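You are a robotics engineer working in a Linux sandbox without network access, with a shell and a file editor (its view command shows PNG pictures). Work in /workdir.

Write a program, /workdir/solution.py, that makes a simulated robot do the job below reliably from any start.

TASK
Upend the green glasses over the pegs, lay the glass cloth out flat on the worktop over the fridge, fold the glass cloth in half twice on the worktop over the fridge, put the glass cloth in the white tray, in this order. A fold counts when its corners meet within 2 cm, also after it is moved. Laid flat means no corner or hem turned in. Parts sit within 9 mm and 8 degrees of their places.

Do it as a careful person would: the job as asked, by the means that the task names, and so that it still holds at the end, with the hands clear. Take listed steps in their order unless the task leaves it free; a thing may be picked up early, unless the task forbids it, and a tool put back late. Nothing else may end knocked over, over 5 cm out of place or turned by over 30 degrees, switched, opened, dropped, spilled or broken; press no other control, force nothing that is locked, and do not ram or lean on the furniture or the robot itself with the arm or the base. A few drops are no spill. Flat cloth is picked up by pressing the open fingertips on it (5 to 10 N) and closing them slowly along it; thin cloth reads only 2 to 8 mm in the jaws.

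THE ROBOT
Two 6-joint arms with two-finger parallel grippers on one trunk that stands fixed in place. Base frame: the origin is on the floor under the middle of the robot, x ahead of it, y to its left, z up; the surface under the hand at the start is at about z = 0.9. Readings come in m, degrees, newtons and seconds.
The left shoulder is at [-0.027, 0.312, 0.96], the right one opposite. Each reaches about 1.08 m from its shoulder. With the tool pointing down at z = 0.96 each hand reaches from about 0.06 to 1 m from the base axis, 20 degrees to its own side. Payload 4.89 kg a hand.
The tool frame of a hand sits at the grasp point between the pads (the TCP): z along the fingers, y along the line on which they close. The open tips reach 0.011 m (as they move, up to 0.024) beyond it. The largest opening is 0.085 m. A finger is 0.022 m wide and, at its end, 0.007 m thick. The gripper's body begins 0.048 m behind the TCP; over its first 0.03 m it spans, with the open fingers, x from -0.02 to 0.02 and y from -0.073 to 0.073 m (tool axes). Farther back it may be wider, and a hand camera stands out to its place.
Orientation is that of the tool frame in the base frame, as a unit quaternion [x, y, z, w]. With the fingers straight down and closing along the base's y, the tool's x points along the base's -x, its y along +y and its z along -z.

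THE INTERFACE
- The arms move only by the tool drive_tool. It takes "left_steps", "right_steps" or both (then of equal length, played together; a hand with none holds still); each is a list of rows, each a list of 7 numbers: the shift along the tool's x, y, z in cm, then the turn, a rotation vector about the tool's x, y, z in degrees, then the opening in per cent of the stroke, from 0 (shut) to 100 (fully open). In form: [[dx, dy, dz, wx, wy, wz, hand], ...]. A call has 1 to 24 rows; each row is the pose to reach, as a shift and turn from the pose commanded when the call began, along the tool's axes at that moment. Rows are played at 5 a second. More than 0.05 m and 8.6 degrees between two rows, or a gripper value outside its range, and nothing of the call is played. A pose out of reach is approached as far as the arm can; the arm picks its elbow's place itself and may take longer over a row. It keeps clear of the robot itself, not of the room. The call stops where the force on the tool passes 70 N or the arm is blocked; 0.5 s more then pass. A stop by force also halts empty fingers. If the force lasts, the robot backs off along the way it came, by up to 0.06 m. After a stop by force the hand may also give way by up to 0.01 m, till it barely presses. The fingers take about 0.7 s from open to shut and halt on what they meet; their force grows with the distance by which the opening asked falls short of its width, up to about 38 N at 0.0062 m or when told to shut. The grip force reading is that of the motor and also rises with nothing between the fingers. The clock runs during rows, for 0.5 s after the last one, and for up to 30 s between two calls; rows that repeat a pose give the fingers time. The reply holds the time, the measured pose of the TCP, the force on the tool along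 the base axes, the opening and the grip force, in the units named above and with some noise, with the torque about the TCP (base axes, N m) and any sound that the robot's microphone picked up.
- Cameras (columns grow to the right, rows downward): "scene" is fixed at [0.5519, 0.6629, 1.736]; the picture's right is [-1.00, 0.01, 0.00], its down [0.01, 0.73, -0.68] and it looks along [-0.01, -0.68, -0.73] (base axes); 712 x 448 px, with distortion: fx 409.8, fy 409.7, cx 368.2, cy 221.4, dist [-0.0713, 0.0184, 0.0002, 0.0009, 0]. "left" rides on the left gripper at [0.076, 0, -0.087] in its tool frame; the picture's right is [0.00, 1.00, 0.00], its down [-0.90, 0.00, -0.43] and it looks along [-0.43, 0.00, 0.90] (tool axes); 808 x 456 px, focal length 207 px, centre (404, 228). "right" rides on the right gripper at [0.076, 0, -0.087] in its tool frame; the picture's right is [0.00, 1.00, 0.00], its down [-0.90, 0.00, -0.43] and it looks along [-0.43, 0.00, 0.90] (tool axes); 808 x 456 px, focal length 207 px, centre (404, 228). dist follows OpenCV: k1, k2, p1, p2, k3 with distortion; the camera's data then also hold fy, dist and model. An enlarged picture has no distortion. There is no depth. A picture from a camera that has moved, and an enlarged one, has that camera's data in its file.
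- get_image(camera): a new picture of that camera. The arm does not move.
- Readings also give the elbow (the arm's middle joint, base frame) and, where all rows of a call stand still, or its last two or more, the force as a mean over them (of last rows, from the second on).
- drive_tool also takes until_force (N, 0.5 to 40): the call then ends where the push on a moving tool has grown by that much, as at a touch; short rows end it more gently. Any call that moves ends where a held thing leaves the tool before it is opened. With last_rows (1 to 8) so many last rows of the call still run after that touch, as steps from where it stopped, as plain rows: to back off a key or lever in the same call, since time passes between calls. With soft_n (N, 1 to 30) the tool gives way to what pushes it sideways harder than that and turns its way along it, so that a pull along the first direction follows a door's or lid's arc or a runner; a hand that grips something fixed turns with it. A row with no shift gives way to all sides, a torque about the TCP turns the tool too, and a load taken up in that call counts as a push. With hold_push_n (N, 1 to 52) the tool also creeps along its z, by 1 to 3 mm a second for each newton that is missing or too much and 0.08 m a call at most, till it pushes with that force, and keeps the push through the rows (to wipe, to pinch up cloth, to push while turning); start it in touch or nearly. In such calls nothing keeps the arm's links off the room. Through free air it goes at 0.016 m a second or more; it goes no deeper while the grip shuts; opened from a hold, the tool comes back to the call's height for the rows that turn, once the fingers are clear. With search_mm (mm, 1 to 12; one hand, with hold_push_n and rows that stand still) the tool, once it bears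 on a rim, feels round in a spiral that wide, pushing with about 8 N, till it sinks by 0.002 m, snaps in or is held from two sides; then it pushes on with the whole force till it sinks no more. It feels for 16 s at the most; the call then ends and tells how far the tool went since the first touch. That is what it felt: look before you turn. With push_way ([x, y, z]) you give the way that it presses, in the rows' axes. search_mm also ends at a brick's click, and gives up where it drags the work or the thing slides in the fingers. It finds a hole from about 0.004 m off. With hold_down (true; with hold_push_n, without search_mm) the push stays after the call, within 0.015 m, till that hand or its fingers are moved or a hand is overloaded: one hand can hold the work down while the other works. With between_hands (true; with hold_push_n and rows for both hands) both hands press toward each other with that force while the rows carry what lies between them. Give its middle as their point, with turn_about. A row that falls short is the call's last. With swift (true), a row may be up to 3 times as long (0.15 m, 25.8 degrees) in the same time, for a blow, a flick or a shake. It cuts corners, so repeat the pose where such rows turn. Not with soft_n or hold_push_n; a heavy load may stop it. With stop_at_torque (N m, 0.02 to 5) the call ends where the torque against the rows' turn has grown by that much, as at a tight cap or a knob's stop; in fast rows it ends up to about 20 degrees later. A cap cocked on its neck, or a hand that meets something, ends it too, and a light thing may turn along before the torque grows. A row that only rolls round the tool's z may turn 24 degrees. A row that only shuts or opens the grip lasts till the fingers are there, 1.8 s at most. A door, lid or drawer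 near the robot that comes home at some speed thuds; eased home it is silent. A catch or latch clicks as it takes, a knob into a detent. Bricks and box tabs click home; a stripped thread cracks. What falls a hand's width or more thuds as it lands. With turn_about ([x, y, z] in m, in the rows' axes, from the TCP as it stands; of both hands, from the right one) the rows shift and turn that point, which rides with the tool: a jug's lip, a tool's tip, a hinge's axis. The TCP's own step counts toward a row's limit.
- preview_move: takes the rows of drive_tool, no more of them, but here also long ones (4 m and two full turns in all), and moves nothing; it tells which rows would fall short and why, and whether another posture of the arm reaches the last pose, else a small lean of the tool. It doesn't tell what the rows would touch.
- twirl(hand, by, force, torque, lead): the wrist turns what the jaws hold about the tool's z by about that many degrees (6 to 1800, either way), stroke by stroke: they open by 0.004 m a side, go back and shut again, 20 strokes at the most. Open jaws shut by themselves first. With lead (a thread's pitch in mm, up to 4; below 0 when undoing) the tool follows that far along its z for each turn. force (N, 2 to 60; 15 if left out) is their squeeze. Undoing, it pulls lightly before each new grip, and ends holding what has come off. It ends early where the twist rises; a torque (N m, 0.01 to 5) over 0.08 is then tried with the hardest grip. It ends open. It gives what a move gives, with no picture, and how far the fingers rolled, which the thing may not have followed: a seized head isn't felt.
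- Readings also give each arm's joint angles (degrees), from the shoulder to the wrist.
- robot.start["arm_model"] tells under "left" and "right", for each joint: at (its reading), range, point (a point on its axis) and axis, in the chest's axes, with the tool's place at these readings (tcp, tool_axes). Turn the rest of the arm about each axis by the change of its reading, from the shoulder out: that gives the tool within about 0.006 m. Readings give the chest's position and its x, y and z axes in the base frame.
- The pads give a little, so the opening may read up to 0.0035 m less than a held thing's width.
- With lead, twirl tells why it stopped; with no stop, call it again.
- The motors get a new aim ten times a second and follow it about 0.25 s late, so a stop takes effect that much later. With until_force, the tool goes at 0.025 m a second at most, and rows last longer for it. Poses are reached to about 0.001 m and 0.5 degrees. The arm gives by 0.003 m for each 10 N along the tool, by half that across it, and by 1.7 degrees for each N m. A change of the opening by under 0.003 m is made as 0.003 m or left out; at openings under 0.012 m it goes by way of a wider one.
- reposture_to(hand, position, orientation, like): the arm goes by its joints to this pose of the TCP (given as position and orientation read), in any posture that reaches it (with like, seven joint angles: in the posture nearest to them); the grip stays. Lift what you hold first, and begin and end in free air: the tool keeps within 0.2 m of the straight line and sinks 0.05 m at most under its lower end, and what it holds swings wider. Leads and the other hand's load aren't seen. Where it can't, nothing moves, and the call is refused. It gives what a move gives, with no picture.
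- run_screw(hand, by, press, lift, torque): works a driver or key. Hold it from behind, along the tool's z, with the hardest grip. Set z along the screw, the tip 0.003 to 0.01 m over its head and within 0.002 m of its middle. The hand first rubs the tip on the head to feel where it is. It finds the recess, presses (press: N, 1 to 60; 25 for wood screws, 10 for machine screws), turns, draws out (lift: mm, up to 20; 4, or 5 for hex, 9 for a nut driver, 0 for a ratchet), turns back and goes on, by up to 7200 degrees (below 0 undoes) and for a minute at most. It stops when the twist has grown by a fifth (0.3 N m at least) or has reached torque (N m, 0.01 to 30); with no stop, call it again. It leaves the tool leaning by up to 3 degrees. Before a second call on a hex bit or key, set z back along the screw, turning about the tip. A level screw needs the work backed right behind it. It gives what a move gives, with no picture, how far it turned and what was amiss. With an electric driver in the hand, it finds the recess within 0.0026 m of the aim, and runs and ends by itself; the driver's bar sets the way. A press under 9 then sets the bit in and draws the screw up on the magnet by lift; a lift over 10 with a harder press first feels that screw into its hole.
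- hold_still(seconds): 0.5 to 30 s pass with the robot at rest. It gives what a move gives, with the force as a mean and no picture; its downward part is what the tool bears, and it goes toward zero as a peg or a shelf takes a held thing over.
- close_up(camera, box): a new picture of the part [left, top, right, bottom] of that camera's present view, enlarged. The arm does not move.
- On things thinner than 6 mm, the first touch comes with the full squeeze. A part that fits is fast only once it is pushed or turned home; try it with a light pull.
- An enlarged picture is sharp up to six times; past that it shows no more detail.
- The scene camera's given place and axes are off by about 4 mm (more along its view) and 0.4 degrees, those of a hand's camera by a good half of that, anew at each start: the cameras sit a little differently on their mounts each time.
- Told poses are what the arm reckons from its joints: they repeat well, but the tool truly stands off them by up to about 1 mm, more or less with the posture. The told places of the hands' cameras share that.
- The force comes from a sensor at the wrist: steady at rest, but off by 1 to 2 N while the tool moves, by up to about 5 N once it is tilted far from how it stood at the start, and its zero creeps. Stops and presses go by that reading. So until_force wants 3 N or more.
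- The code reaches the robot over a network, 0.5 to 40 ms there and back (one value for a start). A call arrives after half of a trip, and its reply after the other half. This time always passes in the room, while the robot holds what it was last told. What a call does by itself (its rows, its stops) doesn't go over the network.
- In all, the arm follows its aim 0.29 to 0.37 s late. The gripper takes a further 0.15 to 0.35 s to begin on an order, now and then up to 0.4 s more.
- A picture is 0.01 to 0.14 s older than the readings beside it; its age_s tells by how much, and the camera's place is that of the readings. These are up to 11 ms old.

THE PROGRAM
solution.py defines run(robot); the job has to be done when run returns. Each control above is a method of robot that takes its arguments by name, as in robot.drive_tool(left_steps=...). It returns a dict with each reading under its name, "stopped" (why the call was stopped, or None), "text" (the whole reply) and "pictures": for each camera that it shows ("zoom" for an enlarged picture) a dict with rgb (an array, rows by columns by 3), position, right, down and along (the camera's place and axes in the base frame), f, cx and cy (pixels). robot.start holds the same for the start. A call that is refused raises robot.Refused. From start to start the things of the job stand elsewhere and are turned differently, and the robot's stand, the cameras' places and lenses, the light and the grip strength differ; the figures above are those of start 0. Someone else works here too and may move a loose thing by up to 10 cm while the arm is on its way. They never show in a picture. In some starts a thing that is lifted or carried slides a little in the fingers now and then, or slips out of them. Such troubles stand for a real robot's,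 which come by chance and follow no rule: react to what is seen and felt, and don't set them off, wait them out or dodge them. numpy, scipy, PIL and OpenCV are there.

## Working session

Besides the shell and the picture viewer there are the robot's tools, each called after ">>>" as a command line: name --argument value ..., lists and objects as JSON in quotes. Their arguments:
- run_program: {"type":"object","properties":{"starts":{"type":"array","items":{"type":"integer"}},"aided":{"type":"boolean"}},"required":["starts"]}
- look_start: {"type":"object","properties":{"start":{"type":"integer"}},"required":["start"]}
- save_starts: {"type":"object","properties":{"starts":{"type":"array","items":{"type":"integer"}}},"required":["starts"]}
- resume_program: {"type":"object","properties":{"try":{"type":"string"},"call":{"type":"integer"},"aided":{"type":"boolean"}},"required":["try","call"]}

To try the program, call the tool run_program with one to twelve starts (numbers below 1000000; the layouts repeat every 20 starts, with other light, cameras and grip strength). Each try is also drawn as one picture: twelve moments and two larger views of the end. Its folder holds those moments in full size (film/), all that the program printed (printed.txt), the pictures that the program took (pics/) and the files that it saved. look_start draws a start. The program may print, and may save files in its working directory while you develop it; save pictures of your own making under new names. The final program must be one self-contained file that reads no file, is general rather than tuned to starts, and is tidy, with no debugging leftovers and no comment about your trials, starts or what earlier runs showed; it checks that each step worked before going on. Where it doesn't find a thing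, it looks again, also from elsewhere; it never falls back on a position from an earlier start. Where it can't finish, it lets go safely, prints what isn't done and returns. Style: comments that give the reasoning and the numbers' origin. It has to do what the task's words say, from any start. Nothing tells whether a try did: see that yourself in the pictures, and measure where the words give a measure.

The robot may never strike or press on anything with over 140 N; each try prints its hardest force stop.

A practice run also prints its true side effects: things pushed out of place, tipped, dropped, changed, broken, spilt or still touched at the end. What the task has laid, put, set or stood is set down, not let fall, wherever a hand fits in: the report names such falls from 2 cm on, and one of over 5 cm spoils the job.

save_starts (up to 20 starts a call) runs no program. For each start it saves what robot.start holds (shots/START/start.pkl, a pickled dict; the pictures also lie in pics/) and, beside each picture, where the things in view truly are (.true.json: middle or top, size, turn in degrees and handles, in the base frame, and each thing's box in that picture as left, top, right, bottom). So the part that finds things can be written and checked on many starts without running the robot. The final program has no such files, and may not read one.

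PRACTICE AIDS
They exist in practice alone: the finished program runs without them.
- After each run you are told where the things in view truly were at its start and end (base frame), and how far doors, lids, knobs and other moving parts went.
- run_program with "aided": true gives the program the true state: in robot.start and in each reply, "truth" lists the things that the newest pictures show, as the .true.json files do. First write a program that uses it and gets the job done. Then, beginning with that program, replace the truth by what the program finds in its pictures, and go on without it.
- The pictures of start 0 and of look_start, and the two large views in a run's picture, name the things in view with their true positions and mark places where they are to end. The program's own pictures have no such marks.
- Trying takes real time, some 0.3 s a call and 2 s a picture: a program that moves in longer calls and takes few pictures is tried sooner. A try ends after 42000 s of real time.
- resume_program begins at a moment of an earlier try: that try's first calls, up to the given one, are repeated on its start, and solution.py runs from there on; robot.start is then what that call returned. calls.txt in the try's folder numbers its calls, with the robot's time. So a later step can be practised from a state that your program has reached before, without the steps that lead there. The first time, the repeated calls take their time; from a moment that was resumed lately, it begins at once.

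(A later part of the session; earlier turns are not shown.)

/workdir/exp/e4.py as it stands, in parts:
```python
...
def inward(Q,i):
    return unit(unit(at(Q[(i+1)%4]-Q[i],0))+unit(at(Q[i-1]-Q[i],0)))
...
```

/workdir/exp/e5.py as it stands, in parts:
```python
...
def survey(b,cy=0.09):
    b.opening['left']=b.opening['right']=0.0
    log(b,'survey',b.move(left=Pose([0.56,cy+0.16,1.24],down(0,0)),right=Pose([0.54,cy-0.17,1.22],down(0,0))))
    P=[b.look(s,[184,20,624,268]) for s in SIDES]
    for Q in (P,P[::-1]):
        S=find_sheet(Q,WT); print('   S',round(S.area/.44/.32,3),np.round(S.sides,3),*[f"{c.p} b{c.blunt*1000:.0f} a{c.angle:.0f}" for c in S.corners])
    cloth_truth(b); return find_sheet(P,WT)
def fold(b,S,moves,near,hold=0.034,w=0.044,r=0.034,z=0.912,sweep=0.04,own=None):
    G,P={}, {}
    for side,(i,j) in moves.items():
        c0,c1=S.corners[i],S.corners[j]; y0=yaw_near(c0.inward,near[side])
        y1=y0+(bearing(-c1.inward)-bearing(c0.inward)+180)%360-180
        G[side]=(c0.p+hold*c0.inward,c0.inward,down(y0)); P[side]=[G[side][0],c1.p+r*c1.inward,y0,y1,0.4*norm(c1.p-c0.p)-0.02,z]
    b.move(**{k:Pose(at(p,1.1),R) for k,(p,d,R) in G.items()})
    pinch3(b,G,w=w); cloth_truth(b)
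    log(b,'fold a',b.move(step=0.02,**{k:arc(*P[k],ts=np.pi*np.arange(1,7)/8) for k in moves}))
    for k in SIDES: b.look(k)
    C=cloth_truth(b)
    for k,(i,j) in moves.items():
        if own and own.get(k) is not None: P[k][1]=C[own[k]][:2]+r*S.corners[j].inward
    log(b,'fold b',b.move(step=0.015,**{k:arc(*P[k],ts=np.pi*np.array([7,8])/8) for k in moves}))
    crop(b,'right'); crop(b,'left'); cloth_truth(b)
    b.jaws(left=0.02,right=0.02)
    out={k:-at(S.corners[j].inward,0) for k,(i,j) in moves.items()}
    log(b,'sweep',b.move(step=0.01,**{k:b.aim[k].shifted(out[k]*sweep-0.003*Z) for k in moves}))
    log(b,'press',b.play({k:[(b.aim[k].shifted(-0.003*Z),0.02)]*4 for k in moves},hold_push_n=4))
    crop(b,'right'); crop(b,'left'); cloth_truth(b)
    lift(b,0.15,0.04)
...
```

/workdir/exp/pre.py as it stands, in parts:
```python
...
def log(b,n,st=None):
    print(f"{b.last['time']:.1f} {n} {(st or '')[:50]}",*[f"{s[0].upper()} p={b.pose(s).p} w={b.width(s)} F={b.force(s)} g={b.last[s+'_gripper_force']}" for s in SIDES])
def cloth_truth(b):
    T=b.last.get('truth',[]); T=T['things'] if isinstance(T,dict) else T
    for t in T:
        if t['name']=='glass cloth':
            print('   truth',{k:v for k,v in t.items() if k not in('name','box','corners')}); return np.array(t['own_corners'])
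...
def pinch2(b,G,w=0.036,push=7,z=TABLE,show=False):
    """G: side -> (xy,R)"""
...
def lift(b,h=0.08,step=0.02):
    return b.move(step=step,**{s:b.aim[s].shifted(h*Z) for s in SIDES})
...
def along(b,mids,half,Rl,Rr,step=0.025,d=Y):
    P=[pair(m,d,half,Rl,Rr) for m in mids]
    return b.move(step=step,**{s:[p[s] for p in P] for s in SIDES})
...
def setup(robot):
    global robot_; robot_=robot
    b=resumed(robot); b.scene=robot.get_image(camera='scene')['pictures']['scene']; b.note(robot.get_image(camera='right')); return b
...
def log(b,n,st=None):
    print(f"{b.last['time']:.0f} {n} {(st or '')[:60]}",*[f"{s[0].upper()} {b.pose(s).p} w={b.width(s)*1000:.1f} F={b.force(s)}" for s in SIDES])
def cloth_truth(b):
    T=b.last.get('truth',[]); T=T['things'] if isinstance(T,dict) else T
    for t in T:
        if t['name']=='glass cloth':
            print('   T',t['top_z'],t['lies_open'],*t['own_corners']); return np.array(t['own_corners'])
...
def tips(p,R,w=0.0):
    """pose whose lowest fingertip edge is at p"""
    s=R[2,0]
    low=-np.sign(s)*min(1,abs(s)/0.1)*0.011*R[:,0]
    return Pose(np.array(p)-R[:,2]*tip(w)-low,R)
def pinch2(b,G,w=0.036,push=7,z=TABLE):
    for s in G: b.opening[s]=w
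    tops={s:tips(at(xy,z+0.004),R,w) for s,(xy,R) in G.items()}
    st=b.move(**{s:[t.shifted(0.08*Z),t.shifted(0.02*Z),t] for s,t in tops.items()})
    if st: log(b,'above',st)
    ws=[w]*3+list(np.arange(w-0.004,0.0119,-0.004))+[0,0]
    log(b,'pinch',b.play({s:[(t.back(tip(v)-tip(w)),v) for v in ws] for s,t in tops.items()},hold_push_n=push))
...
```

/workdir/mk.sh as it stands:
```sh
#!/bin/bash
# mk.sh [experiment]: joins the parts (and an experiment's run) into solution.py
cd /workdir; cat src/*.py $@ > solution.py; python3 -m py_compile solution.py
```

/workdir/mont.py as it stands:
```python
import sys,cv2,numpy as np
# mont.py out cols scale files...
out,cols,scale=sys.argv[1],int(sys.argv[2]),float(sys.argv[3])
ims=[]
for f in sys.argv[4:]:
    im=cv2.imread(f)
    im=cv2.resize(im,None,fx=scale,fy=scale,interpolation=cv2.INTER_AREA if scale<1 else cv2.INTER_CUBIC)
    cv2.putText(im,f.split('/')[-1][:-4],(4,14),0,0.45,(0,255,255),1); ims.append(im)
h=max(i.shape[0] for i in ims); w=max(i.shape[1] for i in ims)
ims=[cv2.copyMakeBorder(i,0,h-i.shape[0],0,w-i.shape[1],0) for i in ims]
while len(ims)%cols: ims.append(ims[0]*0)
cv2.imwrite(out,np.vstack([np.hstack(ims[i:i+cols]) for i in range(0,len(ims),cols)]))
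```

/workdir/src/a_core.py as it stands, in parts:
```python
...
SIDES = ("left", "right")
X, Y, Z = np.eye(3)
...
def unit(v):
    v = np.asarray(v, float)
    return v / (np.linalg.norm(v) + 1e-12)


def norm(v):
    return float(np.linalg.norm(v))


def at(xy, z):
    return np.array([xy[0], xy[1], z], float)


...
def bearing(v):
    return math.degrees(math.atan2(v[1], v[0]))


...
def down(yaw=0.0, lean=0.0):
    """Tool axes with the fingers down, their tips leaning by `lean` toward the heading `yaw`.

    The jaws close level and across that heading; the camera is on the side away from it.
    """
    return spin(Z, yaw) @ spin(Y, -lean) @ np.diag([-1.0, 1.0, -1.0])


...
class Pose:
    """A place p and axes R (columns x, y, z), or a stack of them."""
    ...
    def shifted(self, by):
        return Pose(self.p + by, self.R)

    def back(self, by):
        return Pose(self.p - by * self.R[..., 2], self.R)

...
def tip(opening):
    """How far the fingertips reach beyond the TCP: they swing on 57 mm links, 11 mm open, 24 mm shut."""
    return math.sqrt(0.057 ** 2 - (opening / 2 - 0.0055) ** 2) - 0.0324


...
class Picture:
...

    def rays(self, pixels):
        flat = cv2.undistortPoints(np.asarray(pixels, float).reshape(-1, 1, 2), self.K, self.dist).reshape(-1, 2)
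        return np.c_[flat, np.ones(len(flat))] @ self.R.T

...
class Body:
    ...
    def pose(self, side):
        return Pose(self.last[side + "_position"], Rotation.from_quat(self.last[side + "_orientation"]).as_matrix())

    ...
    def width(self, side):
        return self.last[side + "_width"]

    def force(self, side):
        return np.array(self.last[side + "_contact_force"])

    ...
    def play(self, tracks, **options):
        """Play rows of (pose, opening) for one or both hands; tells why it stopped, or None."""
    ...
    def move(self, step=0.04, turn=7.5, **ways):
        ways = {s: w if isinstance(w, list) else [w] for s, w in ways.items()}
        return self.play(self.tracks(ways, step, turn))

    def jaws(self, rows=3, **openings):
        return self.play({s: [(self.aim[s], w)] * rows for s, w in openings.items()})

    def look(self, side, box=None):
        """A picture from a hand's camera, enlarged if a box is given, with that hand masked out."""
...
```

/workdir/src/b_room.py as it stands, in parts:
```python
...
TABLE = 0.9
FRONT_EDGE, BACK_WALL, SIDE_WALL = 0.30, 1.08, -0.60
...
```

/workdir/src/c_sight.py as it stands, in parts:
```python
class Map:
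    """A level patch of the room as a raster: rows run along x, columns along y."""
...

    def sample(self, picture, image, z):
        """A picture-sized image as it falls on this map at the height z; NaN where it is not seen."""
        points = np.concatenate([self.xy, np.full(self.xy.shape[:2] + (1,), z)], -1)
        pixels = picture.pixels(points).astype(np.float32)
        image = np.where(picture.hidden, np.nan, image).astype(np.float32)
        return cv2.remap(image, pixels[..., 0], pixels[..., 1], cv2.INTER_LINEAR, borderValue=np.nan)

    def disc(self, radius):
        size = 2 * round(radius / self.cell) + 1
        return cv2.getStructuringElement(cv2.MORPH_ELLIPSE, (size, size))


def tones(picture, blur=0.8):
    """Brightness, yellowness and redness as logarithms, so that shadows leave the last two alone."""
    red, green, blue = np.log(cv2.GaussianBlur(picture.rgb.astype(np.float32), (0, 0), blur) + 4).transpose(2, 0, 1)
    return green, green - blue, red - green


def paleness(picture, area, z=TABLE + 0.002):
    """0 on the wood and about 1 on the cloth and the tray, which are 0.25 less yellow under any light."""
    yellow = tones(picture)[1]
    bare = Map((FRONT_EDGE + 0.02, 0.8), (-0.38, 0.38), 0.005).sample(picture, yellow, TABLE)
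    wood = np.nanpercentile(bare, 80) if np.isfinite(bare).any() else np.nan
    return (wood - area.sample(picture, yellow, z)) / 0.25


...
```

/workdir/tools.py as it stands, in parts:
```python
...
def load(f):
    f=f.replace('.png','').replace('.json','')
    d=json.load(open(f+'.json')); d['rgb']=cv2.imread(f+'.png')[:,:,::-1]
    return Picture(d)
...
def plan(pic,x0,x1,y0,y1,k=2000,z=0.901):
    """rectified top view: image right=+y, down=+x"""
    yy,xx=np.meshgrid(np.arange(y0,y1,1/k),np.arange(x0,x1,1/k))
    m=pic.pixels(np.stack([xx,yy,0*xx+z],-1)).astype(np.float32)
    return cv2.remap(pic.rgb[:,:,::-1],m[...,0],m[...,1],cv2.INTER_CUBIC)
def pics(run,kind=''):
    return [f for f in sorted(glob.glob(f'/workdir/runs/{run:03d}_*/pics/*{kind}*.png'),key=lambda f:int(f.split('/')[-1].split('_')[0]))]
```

>>> resume_program --try "runs/013_start0" --call 193 --aided true

```text
start 0: the program ran to its end; ended at 422 s after 45 calls; force stops 0; side effects: none; picture: runs/015_start0/film.png
truly, at the start (base frame, m): peg board middle [0.861, -0.254, 0.947], turned -72.0 degrees; green juice glass middle [0.638, -0.128, 0.97], turned -93.0 degrees; green juice glass middle [0.671, -0.285, 0.97], turned -112.0 degrees; green juice glass middle [0.689, -0.37, 0.97], turned -83.0 degrees; green juice glass middle [0.68, -0.442, 0.97], turned -90.0 degrees; green juice glass middle [0.675, -0.522, 0.97], turned -99.0 degrees; glass cloth middle [0.473, -0.271, 0.916], its own corners [[0.364, -0.347, 0.901], [0.594, -0.361, 0.903], [0.588, -0.199, 0.901], [0.357, -0.215, 0.901]], 28% lying open; worktop over the fridge top [0.57, 0.06, 0.9], turned -90.0 degrees; cloth tray top [0.454, -0.483, 0.904], turned -1.0 degrees; white tray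 middle [0.454, -0.483, 0.915], turned -1.0 degrees
truly, at the end (base frame, m): peg board middle [0.86, -0.254, 0.947], turned -72.0 degrees; green juice glass middle [0.817, -0.118, 0.986], turned -147.0 degrees; green juice glass middle [0.838, -0.186, 0.986], turned -127.0 degrees; green juice glass middle [0.904, -0.384, 0.986], turned -27.0 degrees; green juice glass middle [0.883, -0.32, 0.986], turned 140.0 degrees; green juice glass middle [0.862, -0.252, 0.986], turned 161.0 degrees; glass cloth middle [0.692, 0.201, 0.908], its own corners [[0.725, 0.304, 0.938], [0.743, 0.294, 0.917], [0.752, 0.291, 0.903], [0.752, 0.291, 0.901]], 25% lying open; worktop over the fridge top [0.57, 0.06, 0.9], turned -90.0 degrees; cloth tray top [0.454, -0.483, 0.904], turned -1.0 degrees; small wine glass middle [0.62, 0.495, 0.976], turned -90.0 degrees; teaspoon middle [0.65, 0.415, 0.907], turned -4.0 degrees; kitchen scale tare button middle [0.864, 0.205, 0.919], slid to -0.0 (shut 0.0, open 0.002)
truly, parts that move: kitchen scale tare button slides from 0 (shut) to 2 (open) mm: -0 at the start, -0 to -0 on the way, -0 at the end; fridge wall switch turns from 0 (shut) to 14 (open) degrees: -0 at the start, -0 to -0 on the way, -0 at the end; kettle switch turns from 0 (shut) to 14 (open) degrees: 0 at the start, 0 to 0 on the way, 0 at the end
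901] [0.445, 0.237, 1.01] [0.699, 0.229, 1.027] [0.722, 0.302, 0.901]
384 fold b  L [0.699 0.277 0.934] w=2.0 F=[0.1 0.5 0.1] R [0.439 0.289 0.933] w=2.7 F=[-0.2  0.4  0.5]
   T 0.931 0.48 [0.415, 0.311, 0.901] [0.447, 0.288, 0.904] [0.696, 0.279, 0.92] [0.722, 0.301, 0.901]
387 sweep  L [0.726 0.307 0.93 ] w=19.9 F=[ 0.3  1.  -0.3] R [0.412 0.317 0.931] w=19.5 F=[ 0.9 -0.3  0.2]
389 press  L [0.726 0.307 0.926] w=19.9 F=[-0.3  0.3  5.2] R [0.412 0.317 0.926] w=19.5 F=[-0.3  0.3  4.6]
   T 0.92 0.49 [0.416, 0.313, 0.9] [0.444, 0.302, 0.919] [0.707, 0.309, 0.901] [0.726, 0.303, 0.901]
395 survey  L [0.559 0.248 1.237] w=0.0 F=[ 0.5  1.6 -0.3] R [ 0.54  -0.081  1.218] w=0.0 F=[-0.4  0.7  0.4]
   S 0.474 [0.198 0.324 0.19  0.322] [0.414 0.311] b-1 a107 [0.416 0.113] b3 a92 [0.74  0.106] b2 a81 [0.735 0.296] b6 a94
   S 0.461 [0.196 0.322 0.202 0.321] [0.413 0.311] b-1 a104 [0.42  0.115] b3 a90 [0.742 0.102] b3 a81 [0.734 0.304] b10 a83
   T 0.918 0.49 [0.416, 0.313, 0.901] [0.446, 0.301, 0.918] [0.706, 0.311, 0.903] [0.726, 0.303, 0.901]
403 pinch  L [0.443 0.287 0.925] w=3.1 F=[0.5 8.4 7.1] R [0.442 0.138 0.927] w=3.1 F=[-3.6 -7.4  7.3]
   T 0.921 0.47 [0.445, 0.291, 0.901] [0.453, 0.298, 0.921] [0.703, 0.311, 0.902] [0.725, 0.302, 0.901]
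408 fold a the left hand fell short L [0.671 0.28  1.014] w=2.7 F=[12.7 32.1  2.7] R [0.674 0.125 1.019] w=3.1 F=[-13.  -29.9  -3.2]
   T 1.008 0.25 [0.668, 0.281, 0.99] [0.662, 0.294, 1.008] [0.698, 0.311, 0.902] [0.72, 0.304, 0.901]
410 fold b the left hand fell short L [0.685 0.279 0.932] w=2.7 F=[ -2.4   2.7 -17.6] R [0.711 0.132 0.941] w=3.5 F=[ 3.5 -1.7 20.4]
   T 0.933 0.24 [0.682, 0.284, 0.909] [0.676, 0.293, 0.93] [0.703, 0.308, 0.907] [0.724, 0.302, 0.901]
414 sweep  L [0.72  0.302 0.935] w=20.3 F=[ 1.  -2.9 -0.3] R [0.737 0.106 0.929] w=19.5 F=[-1.9  4.5  6.7]
416 press  L [0.72  0.302 0.932] w=20.3 F=[-0.4 -2.5  3.8] R [0.737 0.105 0.93 ] w=19.5 F=[-1.2  3.8  3.6]
   T 0.937 0.24 [0.719, 0.308, 0.908] [0.729, 0.299, 0.917] [0.752, 0.289, 0.903] [0.752, 0.291, 0.901]
422 survey  L [0.56  0.249 1.24 ] w=0.0 F=[ 0.7  1.4 -0.4] R [ 0.541 -0.08   1.22 ] w=0.0 F=[0.  0.5 0. ]
   S 0.233 [0.235 0.154 0.211 0.138] [0.62  0.326] b11 a84 [0.614 0.092] b3 a90 [0.768 0.093] b1 a92 [0.755 0.304] b2 a101
   S 0.23 [0.219 0.152 0.224 0.134] [0.62  0.318] b6 a87 [0.617 0.099] b-3 a99 [0.769 0.094] b0 a97 [0.754 0.317] b6 a88
   T 0.938 0.25 [0.725, 0.304, 0.938] [0.743, 0.294, 0.917] [0.752, 0.291, 0.903] [0.752, 0.291, 0.901]
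```

```bash
cd /workdir && head -14 runs/015_start0/printed.txt; python3 mont.py v/a.png 4 0.52 $(ls runs/015_start0/pics/*{zoom,left,right}.png | sort -t/ -k4 -n | tail -20)
```

```text
363 survey  L [0.561 0.25  1.239] w=0.0 F=[ 0.2  1.  -1.1] R [ 0.54  -0.081  1.219] w=0.0 F=[ 0.2  0.5 -0.2]
   S 0.955 [0.431 0.312 0.438 0.311] [0.415 0.321] b2 a87 [ 0.411 -0.109] b3 a98 [ 0.722 -0.128] b0 a86 [0.726 0.309] b9 a89
   S 0.947 [0.433 0.308 0.432 0.314] [0.413 0.322] b3 a82 [ 0.415 -0.111] b2 a99 [ 0.723 -0.127] b-1 a90 [0.726 0.305] b7 a89
   T 0.91 0.99 [0.415, 0.318, 0.901] [0.42, -0.112, 0.901] [0.725, -0.12, 0.907] [0.723, 0.305, 0.901]
375 pinch  L [ 0.704 -0.102  0.925] w=2.0 F=[ 1.8 -0.7  7.2] R [ 0.437 -0.087  0.926] w=2.7 F=[-1.6 -1.1  7.8]
   T 0.913 0.97 [0.416, 0.313, 0.901] [0.439, -0.092, 0.901] [0.701, -0.105, 0.912] [0.722, 0.302, 0.901]
381 fold a  L [0.703 0.228 1.041] w=2.0 F=[-0.3  1.1 -0.5] R [0.438 0.24  1.039] w=2.7 F=[ 1.  -0.1  0.6]
   T 1.032 0.48 [0.416, 0.313, 0.901] [0.445, 0.237, 1.01] [0.699, 0.229, 1.027] [0.722, 0.302, 0.901]
384 fold b  L [0.699 0.277 0.934] w=2.0 F=[0.1 0.5 0.1] R [0.439 0.289 0.933] w=2.7 F=[-0.2  0.4  0.5]
   T 0.931 0.48 [0.415, 0.311, 0.901] [0.447, 0.288, 0.904] [0.696, 0.279, 0.92] [0.722, 0.301, 0.901]
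387 sweep  L [0.726 0.307 0.93 ] w=19.9 F=[ 0.3  1.  -0.3] R [0.412 0.317 0.931] w=19.5 F=[ 0.9 -0.3  0.2]
389 press  L [0.726 0.307 0.926] w=19.9 F=[-0.3  0.3  5.2] R [0.412 0.317 0.926] w=19.5 F=[-0.3  0.3  4.6]
   T 0.92 0.49 [0.416, 0.313, 0.9] [0.444, 0.302, 0.919] [0.707, 0.309, 0.901] [0.726, 0.303, 0.901]
395 survey  L [0.559 0.248 1.237] w=0.0 F=[ 0.5  1.6 -0.3] R [ 0.54  -0.081  1.218] w=0.0 F=[-0.4  0.7  0.4]
```

View /workdir/v/a.png

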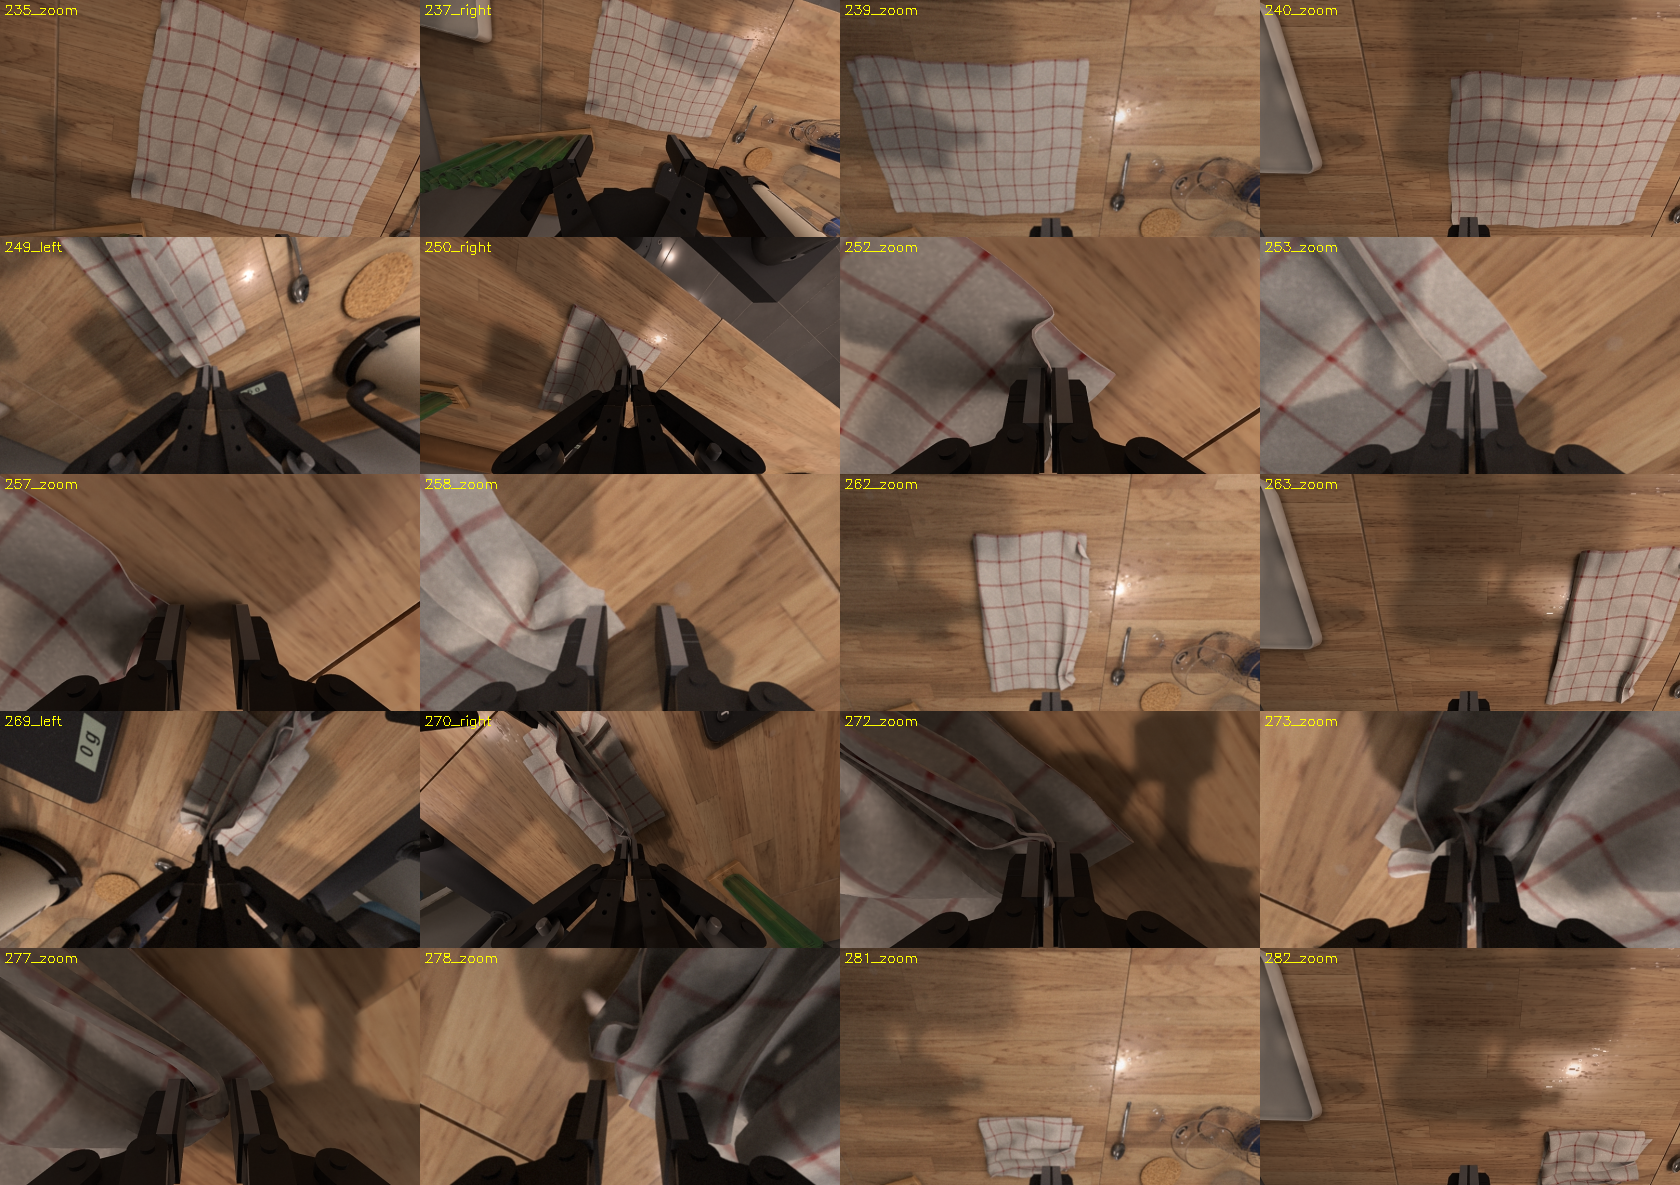

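```bash
cd /workdir
python3 - <<'EOF'
s=open('/workdir/exp/e5.py').read()
open('/workdir/exp/pre2.py','w').write(s[:s.index('def fold(')])
EOF
cat > exp/e6.py <<'EOF'
def lay_path(end,d,L,z=0.912):
    """fingertip places: hanging length L, laid toward d, ending at end"""
    d=at(d,0)
    return [at(end,TABLE+L+0.025)-d*(L+0.05),at(end,TABLE+L-0.005)-d*(L+0.02),at(end,TABLE+0.04)-d*0.05,at(end,z)]
def run(robot):
    b=setup(robot)
    S=survey(b); c=[k.p for k in S.corners]
    ml,mr=(c[0]+c[3])/2,(c[1]+c[2])/2; e=unit(ml-mr); y=bearing(e)
    pl,pr=ml-0.02*e,mr+0.02*e
    Rl,Rr=down(y-180),down(y)
    b.move(left=Pose(at(pl,1.12),Rl),right=Pose(at(pr,1.12),Rr))
    pinch2(b,dict(left=(pl,Rl),right=(pr,Rr)),w=0.05); cloth_truth(b)
    half=norm(pl-pr)/2; mid=(pl+pr)/2; Rl,Rr=down(-90),down(90)
    log(b,'up',along(b,[at(mid,1.0),at(mid,1.12)],half,Rl,Rr,step=0.03))
    b.look('right'); b.look('scene'); cloth_truth(b)
    P=[p+tip(0)*Z for p in lay_path((0.60,0.07),X,0.135)]
    log(b,'lay',along(b,P,half,Rl,Rr)); cloth_truth(b)
    b.jaws(left=0.02,right=0.02)
    b.move(step=0.01,**{k:b.aim[k].shifted(0.04*X) for k in SIDES}); lift(b,0.15,0.04)
    S=survey(b); c=[k.p for k in S.corners]
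    # fold 2, one hand in the middle
    m=np.mean(c,0); e=unit(c[3]+c[2]-c[0]-c[1]); R=down(bearing(e))
    b.move(left=Pose([0.5,0.4,1.24],down()),right=Pose(at(m,1.1),R))
    pinch2(b,dict(right=(m,R)),w=0.06); cloth_truth(b)
    log(b,'up',b.move(step=0.03,right=Pose(at(m,1.17),down())))
    b.look('right'); b.look('scene'); b.look('left'); cloth_truth(b)
    log(b,'lay',b.move(step=0.025,right=[tips(p,down()) for p in lay_path((0.52,-0.08),-Y,0.19,0.916)])); cloth_truth(b)
    b.jaws(right=0.025)
    b.move(step=0.01,right=b.aim['right'].shifted(-0.045*Y)); lift(b,0.1,0.04)
    S=survey(b)
EOF
./mk.sh exp/pre.py exp/pre2.py exp/e6.py
```

```text
(no output)
```

>>> resume_program --try "runs/013_start0" --call 193 --aided true

```text
start 0: the program ran to its end; ended at 412 s after 32 calls; force stops 0; side effects: none; picture: runs/016_start0/film.png
truly, at the start (base frame, m): peg board middle [0.861, -0.254, 0.947], turned -72.0 degrees; green juice glass middle [0.638, -0.128, 0.97], turned -93.0 degrees; green juice glass middle [0.671, -0.285, 0.97], turned -112.0 degrees; green juice glass middle [0.689, -0.37, 0.97], turned -83.0 degrees; green juice glass middle [0.68, -0.442, 0.97], turned -90.0 degrees; green juice glass middle [0.675, -0.522, 0.97], turned -99.0 degrees; glass cloth middle [0.473, -0.271, 0.916], its own corners [[0.364, -0.347, 0.901], [0.594, -0.361, 0.903], [0.588, -0.199, 0.901], [0.357, -0.215, 0.901]], 28% lying open; worktop over the fridge top [0.57, 0.06, 0.9], turned -90.0 degrees; cloth tray top [0.454, -0.483, 0.904], turned -1.0 degrees; white tray middle [0.454, -0.483, 0.915], turned -1.0 degrees
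truly, at the end (base frame, m): peg board middle [0.86, -0.254, 0.947], turned -72.0 degrees; green juice glass middle [0.817, -0.118, 0.986], turned -147.0 degrees; green juice glass middle [0.838, -0.186, 0.986], turned -127.0 degrees; green juice glass middle [0.904, -0.384, 0.986], turned -27.0 degrees; green juice glass middle [0.883, -0.32, 0.986], turned 140.0 degrees; green juice glass middle [0.862, -0.252, 0.986], turned 161.0 degrees; glass cloth middle [0.539, 0.006, 0.914], its own corners [[0.417, 0.075, 0.901], [0.521, 0.075, 0.905], [0.509, 0.008, 0.901], [0.591, 0.108, 0.915]], 27% lying open; worktop over the fridge top [0.57, 0.06, 0.9], turned -90.0 degrees; cloth tray top [0.454, -0.483, 0.904], turned -1.0 degrees; small wine glass middle [0.62, 0.495, 0.976], turned -90.0 degrees; teaspoon middle [0.65, 0.415, 0.907], turned -4.0 degrees; kitchen scale tare button middle [0.864, 0.205, 0.919], slid to -0.0 (shut 0.0, open 0.002)
truly, parts that move: kitchen scale tare button slides from 0 (shut) to 2 (open) mm: -0 at the start, -0 to -0 on the way, -0 at the end; fridge wall switch turns from 0 (shut) to 14 (open) degrees: -0 at the start, -0 to -0 on the way, -0 at the end; kettle switch turns from 0 (shut) to 14 (open) degrees: 0 at the start, 0 to 0 on the way, 0 at the end
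 b2 a87 [ 0.411 -0.109] b3 a98 [ 0.722 -0.128] b0 a86 [0.726 0.309] b8 a90
   S 0.947 [0.433 0.308 0.43  0.314] [0.413 0.322] b3 a82 [ 0.415 -0.111] b2 a99 [ 0.723 -0.125] b-2 a92 [0.727 0.305] b7 a89
   T 0.91 0.99 [0.415, 0.318, 0.901] [0.42, -0.112, 0.901] [0.725, -0.12, 0.907] [0.723, 0.305, 0.901]
373 pinch  L [0.572 0.296 0.925] w=2.3 F=[-0.9  0.4  6.1] R [ 0.568 -0.099  0.926] w=2.3 F=[-1.1  1.3  7. ]
   T 0.923 0.9 [0.435, 0.319, 0.901] [0.447, -0.114, 0.901] [0.717, -0.119, 0.906] [0.705, 0.308, 0.901]
376 up  L [0.569 0.296 1.117] w=2.3 F=[ 0.4  0.6 -1.5] R [ 0.57  -0.1    1.117] w=2.3 F=[ 0.2  0.8 -0.5]
   T 1.107 0.09 [0.552, 0.315, 0.954] [0.564, -0.114, 0.974] [0.578, -0.117, 0.937] [0.563, 0.31, 0.959]
380 lay  L [0.6   0.267 0.933] w=2.3 F=[0.  0.3 1.3] R [ 0.601 -0.128  0.933] w=2.3 F=[-0.3  0.4  1.1]
   T 0.924 0.52 [0.461, 0.288, 0.908] [0.482, -0.144, 0.904] [0.449, -0.147, 0.901] [0.468, 0.288, 0.905]
389 survey  L [0.561 0.251 1.237] w=0.0 F=[ 0.4  0.5 -1.1] R [ 0.542 -0.081  1.217] w=0.0 F=[-0.3  0.5  0. ]
   S 0.516 [0.444 0.172 0.441 0.155] [0.465 0.29 ] b-2 a97 [ 0.447 -0.154] b5 a89 [ 0.619 -0.153] b-2 a80 [0.62  0.287] b4 a81
   S 0.511 [0.439 0.171 0.439 0.154] [0.468 0.285] b-4 a97 [ 0.451 -0.154] b2 a91 [ 0.623 -0.155] b2 a81 [0.622 0.284] b2 a81
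   T 0.916 0.54 [0.462, 0.288, 0.909] [0.481, -0.143, 0.904] [0.449, -0.147, 0.901] [0.468, 0.288, 0.905]
398 pinch  L [0.501 0.402 1.237] w=0.0 F=[ 0.8  1.2 -0.3] R [0.539 0.068 0.927] w=9.0 F=[-0.7  0.4  7.7]
   T 0.942 0.47 [0.465, 0.267, 0.909] [0.484, -0.118, 0.903] [0.454, -0.126, 0.901] [0.47, 0.269, 0.906]
400 up  L [0.501 0.402 1.237] w=0.0 F=[ 0.3  0.8 -0.4] R [0.539 0.066 1.167] w=8.6 F=[ 0.2  0.6 -0.1]
   T 1.162 0.1 [0.461, 0.058, 0.947] [0.523, 0.052, 0.951] [0.534, 0.027, 0.901] [0.588, 0.122, 0.904]
405 lay  L [0.501 0.402 1.236] w=0.0 F=[ 0.6  0.9 -0.5] R [ 0.52  -0.081  0.938] w=8.6 F=[0.  0.8 0.6]
   T 0.944 0.25 [0.425, 0.109, 0.901] [0.524, 0.094, 0.906] [0.512, 0.026, 0.901] [0.59, 0.11, 0.913]
412 survey  L [0.561 0.251 1.237] w=0.0 F=[ 0.8  1.6 -1.2] R [ 0.541 -0.082  1.217] w=0.0 F=[-0.2  0.3  0. ]
   S 0.268 [0.236 0.096 0.224 0.242] [0.414 0.076] b4 a86 [ 0.497 -0.145] b14 a106 [ 0.581 -0.098] binf a136 [0.654 0.114] b28 a65
   S 0.259 [0.226 0.102 0.207 0.243] [0.419 0.067] b-1 a96 [ 0.501 -0.143] b15 a102 [ 0.585 -0.086] binf a148 [0.659 0.108] b26 a64
   T 0.943 0.27 [0.417, 0.075, 0.901] [0.521, 0.075, 0.905] [0.509, 0.008, 0.901] [0.591, 0.108, 0.915]
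```

```bash
cd /workdir && r=$(ls -d runs/*|tail -1); cat $r/printed.txt; python3 mont.py v/a.png 4 0.55 $(ls $r/pics/*.png | sort -t/ -k4 -n | tail -9)
```

```text
363 survey  L [0.561 0.25  1.239] w=0.0 F=[ 0.2  1.  -1.1] R [ 0.54  -0.081  1.219] w=0.0 F=[ 0.2  0.5 -0.2]
   S 0.955 [0.431 0.312 0.437 0.311] [0.415 0.321] b2 a87 [ 0.411 -0.109] b3 a98 [ 0.722 -0.128] b0 a86 [0.726 0.309] b8 a90
   S 0.947 [0.433 0.308 0.43  0.314] [0.413 0.322] b3 a82 [ 0.415 -0.111] b2 a99 [ 0.723 -0.125] b-2 a92 [0.727 0.305] b7 a89
   T 0.91 0.99 [0.415, 0.318, 0.901] [0.42, -0.112, 0.901] [0.725, -0.12, 0.907] [0.723, 0.305, 0.901]
373 pinch  L [0.572 0.296 0.925] w=2.3 F=[-0.9  0.4  6.1] R [ 0.568 -0.099  0.926] w=2.3 F=[-1.1  1.3  7. ]
   T 0.923 0.9 [0.435, 0.319, 0.901] [0.447, -0.114, 0.901] [0.717, -0.119, 0.906] [0.705, 0.308, 0.901]
376 up  L [0.569 0.296 1.117] w=2.3 F=[ 0.4  0.6 -1.5] R [ 0.57  -0.1    1.117] w=2.3 F=[ 0.2  0.8 -0.5]
   T 1.107 0.09 [0.552, 0.315, 0.954] [0.564, -0.114, 0.974] [0.578, -0.117, 0.937] [0.563, 0.31, 0.959]
380 lay  L [0.6   0.267 0.933] w=2.3 F=[0.  0.3 1.3] R [ 0.601 -0.128  0.933] w=2.3 F=[-0.3  0.4  1.1]
   T 0.924 0.52 [0.461, 0.288, 0.908] [0.482, -0.144, 0.904] [0.449, -0.147, 0.901] [0.468, 0.288, 0.905]
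389 survey  L [0.561 0.251 1.237] w=0.0 F=[ 0.4  0.5 -1.1] R [ 0.542 -0.081  1.217] w=0.0 F=[-0.3  0.5  0. ]
   S 0.516 [0.444 0.172 0.441 0.155] [0.465 0.29 ] b-2 a97 [ 0.447 -0.154] b5 a89 [ 0.619 -0.153] b-2 a80 [0.62  0.287] b4 a81
   S 0.511 [0.439 0.171 0.439 0.154] [0.468 0.285] b-4 a97 [ 0.451 -0.154] b2 a91 [ 0.623 -0.155] b2 a81 [0.622 0.284] b2 a81
   T 0.916 0.54 [0.462, 0.288, 0.909] [0.481, -0.143, 0.904] [0.449, -0.147, 0.901] [0.468, 0.288, 0.905]
398 pinch  L [0.501 0.402 1.237] w=0.0 F=[ 0.8  1.2 -0.3] R [0.539 0.068 0.927] w=9.0 F=[-0.7  0.4  7.7]
   T 0.942 0.47 [0.465, 0.267, 0.909] [0.484, -0.118, 0.903] [0.454, -0.126, 0.901] [0.47, 0.269, 0.906]
400 up  L [0.501 0.402 1.237] w=0.0 F=[ 0.3  0.8 -0.4] R [0.539 0.066 1.167] w=8.6 F=[ 0.2  0.6 -0.1]
   T 1.162 0.1 [0.461, 0.058, 0.947] [0.523, 0.052, 0.951] [0.534, 0.027, 0.901] [0.588, 0.122, 0.904]
405 lay  L [0.501 0.402 1.236] w=0.0 F=[ 0.6  0.9 -0.5] R [ 0.52  -0.081  0.938] w=8.6 F=[0.  0.8 0.6]
   T 0.944 0.25 [0.425, 0.109, 0.901] [0.524, 0.094, 0.906] [0.512, 0.026, 0.901] [0.59, 0.11, 0.913]
412 survey  L [0.561 0.251 1.237] w=0.0 F=[ 0.8  1.6 -1.2] R [ 0.541 -0.082  1.217] w=0.0 F=[-0.2  0.3  0. ]
   S 0.268 [0.236 0.096 0.224 0.242] [0.414 0.076] b4 a86 [ 0.497 -0.145] b14 a106 [ 0.581 -0.098] binf a136 [0.654 0.114] b28 a65
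   S 0.259 [0.226 0.102 0.207 0.243] [0.419 0.067] b-1 a96 [ 0.501 -0.143] b15 a102 [ 0.585 -0.086] binf a148 [0.659 0.108] b26 a64
   T 0.943 0.27 [0.417, 0.075, 0.901] [0.521, 0.075, 0.905] [0.509, 0.008, 0.901] [0.591, 0.108, 0.915]
```

View /workdir/v/a.png

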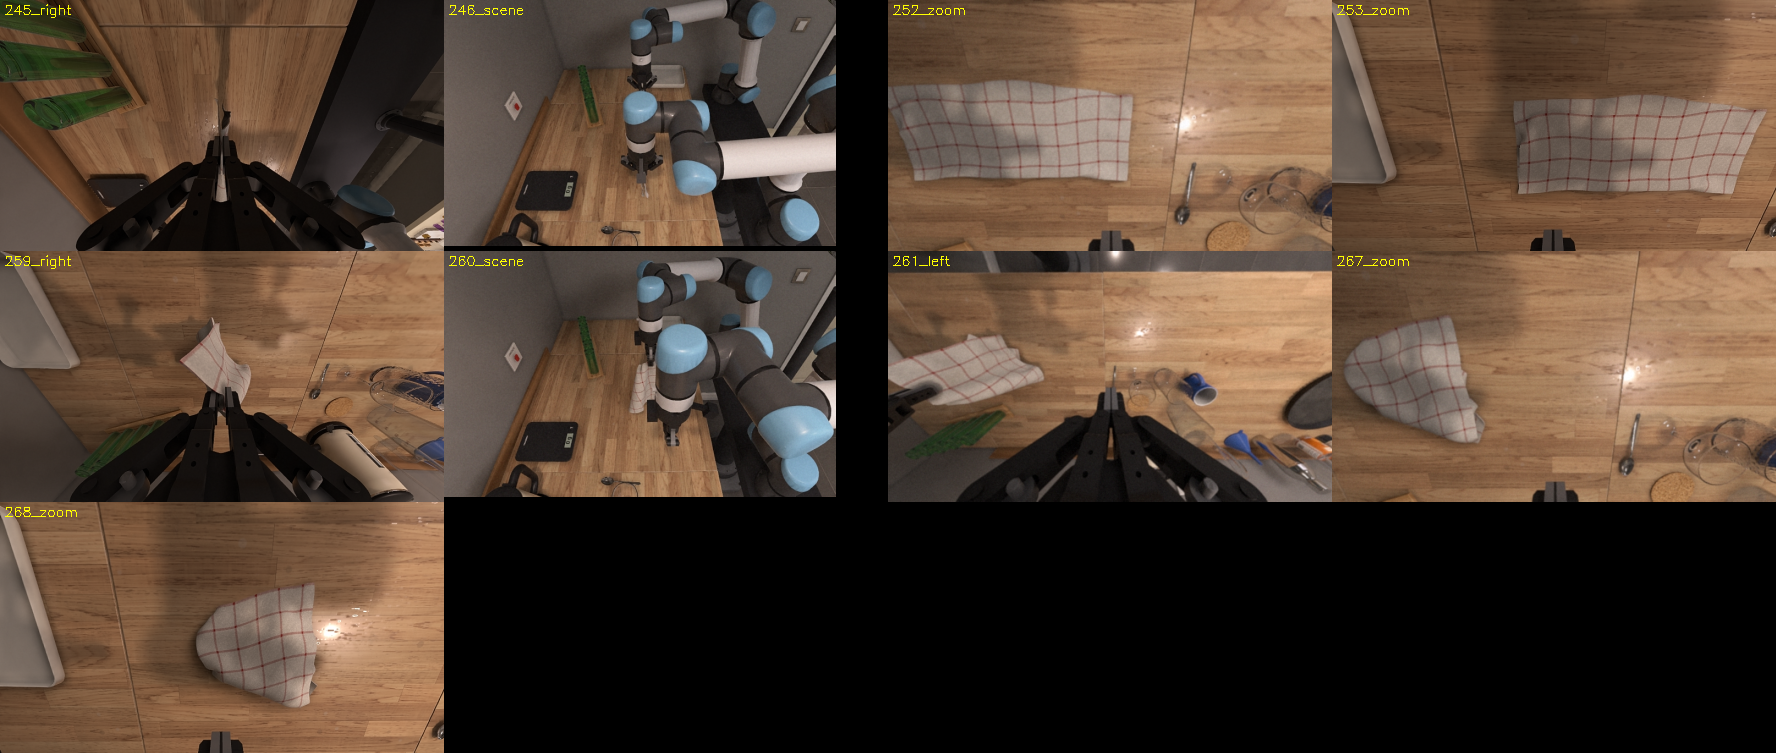

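```bash
cd /workdir
cat > t_c.py <<'EOF'
from tools import *
ims=[]
for f in pics(16,'zoom')[1:3]:
    P=load(f); im=plan(P,.39,.75,-.16,.35,k=1600)
    for p in [(.572,.296),(.568,-.099)]:
        for dx in (-.025,0,.025): cv2.circle(im,(int((p[1]+.16)*1600),int((p[0]+dx-.39)*1600)),3,(255,0,0),-1)
    ims.append(im)
cv2.imwrite('v/a.png',np.hstack(ims))
EOF
python3 t_c.py
```

```text
(no output)
```

View /workdir/v/a.png

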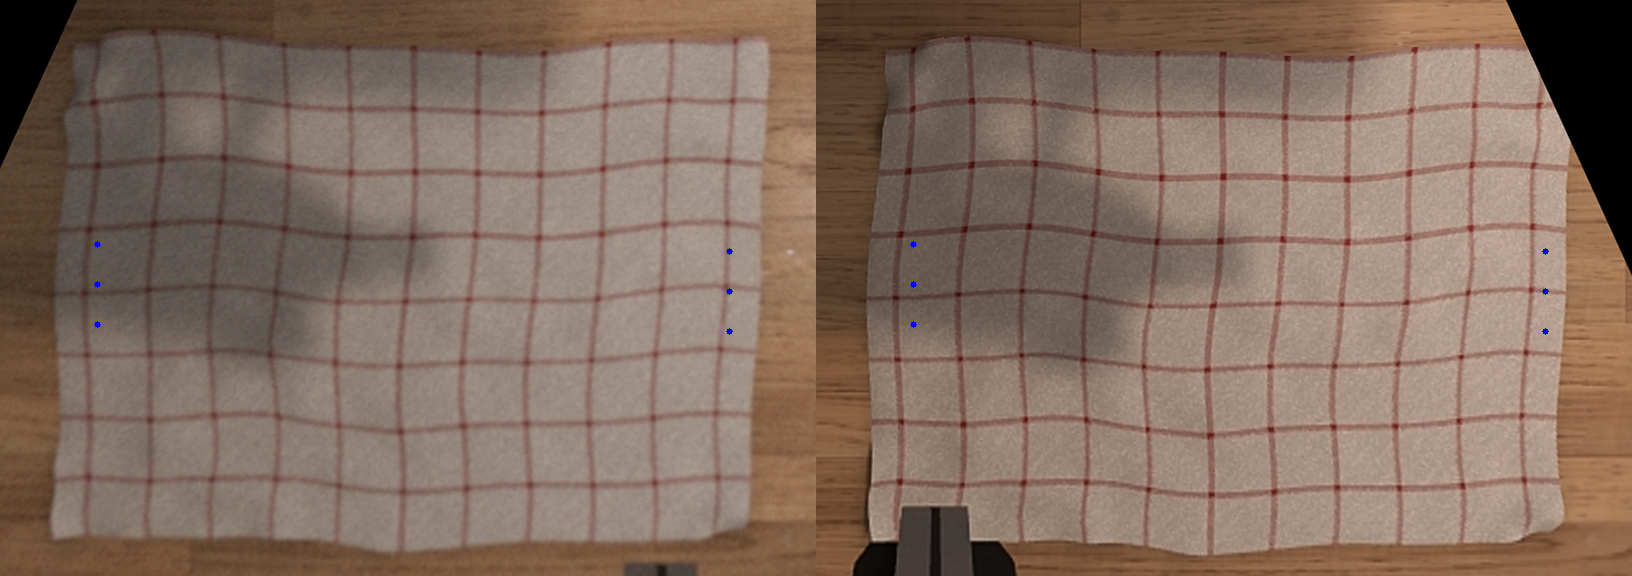

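```bash
cd /workdir && cat >> src/c_sight.py <<'EOF'


def red_lines(picture, middle, across, reach, band=0.012, z=TABLE + 0.002):
    """Where the cloth's red lines cut the stretch from -reach to reach along `across`, from `middle`."""
    steps = np.arange(-reach, reach, 0.0005)
    along = np.array([-across[1], across[0]])
    xy = middle[:2] + steps[:, None, None] * across[:2] + np.linspace(-band, band, 25)[None, :, None] * along
    red = np.nan_to_num(picture.sample(tones(picture)[2], xy, z), nan=0.0).mean(1)
    # The lines are 4 mm wide and 0.15 redder than the ground between them.
    ridge = ndimage.gaussian_filter1d(red, 3) - ndimage.median_filter(red, 41, mode="nearest")
    return steps[(ridge > 0.04) & (ridge == ndimage.maximum_filter1d(ridge, 41))]
EOF
python3 - <<'EOF'
s=open('/workdir/src/c_sight.py').read()
a=s.index('    def sample(self, picture'); b=s.index('    def disc(')
s=s[:a]+s[b:]
s=s.replace('''Map((FRONT_EDGE + 0.02, 0.8), (-0.38, 0.38), 0.005).sample(picture, yellow, TABLE)''','''picture.sample(yellow, Map((FRONT_EDGE + 0.02, 0.8), (-0.38, 0.38), 0.005).xy, TABLE)''')
s=s.replace('area.sample(picture, yellow, z)','picture.sample(yellow, area.xy, z)')
open('/workdir/src/c_sight.py','w').write(s)
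s=open('/workdir/src/a_core.py').read()
s=s.replace('''    def rays(self, pixels):''','''    def sample(self, image, xy, z):
        """A picture-sized image at a raster of places on the level z; NaN where they are not seen."""
        pixels = self.pixels(np.concatenate([xy, np.full(xy.shape[:2] + (1,), z)], -1)).astype(np.float32)
        image = np.where(self.hidden, np.nan, image).astype(np.float32)
        return cv2.remap(image, pixels[..., 0], pixels[..., 1], cv2.INTER_LINEAR, borderValue=np.nan)

    def rays(self, pixels):''')
open('/workdir/src/a_core.py','w').write(s)
EOF
cat > exp/e7.py <<'EOF'
def log(b,n,st=None):
    print(f"{b.last['time']:.0f} {n} {(st or '')[:60]}",*[f"{s[0].upper()} {b.pose(s).p} w={b.width(s)*1000:.1f} F={b.force(s)} M={b.last[s+'_ft_torque']}" for s in SIDES])
def run(robot):
    b=setup(robot)
    C=cloth_truth(b)[:,:2]; R=dict(left=down(-90),right=down(90))
    for t,w,push in ((.5,.05,7),(.5,.05,7),(.25,.064,9),(.75,.044,9)):
        P=dict(left=C[0]+t*(C[3]-C[0])-0.02*Y[:2],right=C[1]+t*(C[2]-C[1])+0.02*Y[:2])
        b.opening['left']=b.opening['right']=w
        b.move(**{s:Pose(at(P[s],1.05),R[s]) for s in SIDES})
        b.move(**{s:Pose(at(P[s],.96),R[s]) for s in SIDES})
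        for s in SIDES:
            L=red_lines(b.look(s),P[s],X,.1); print(s,L*1000); P[s]=P[s]+X[:2]*L[np.argmin(abs(L))]
        pinch2(b,{s:(P[s],R[s]) for s in SIDES},w=w,push=push); cloth_truth(b)
        for s in SIDES:
            print(s,red_lines(b.look(s,[224,120,584,323]),P[s]+(Y if s=='left' else -Y)[:2]*0.008,X,.11,band=.005)*1000)
        ws=list(np.arange(0.012,w+.001,.008))+[w]
        log(b,'unpinch',b.play({s:[(b.aim[s].back(tip(v)-tip(0)),v) for v in ws] for s in SIDES},hold_push_n=push)); C=cloth_truth(b)[:,:2]
        lift(b,0.05,0.04)
    survey(b)
EOF
./mk.sh exp/pre.py exp/pre2.py exp/e7.py
```

```text
(no output)
```

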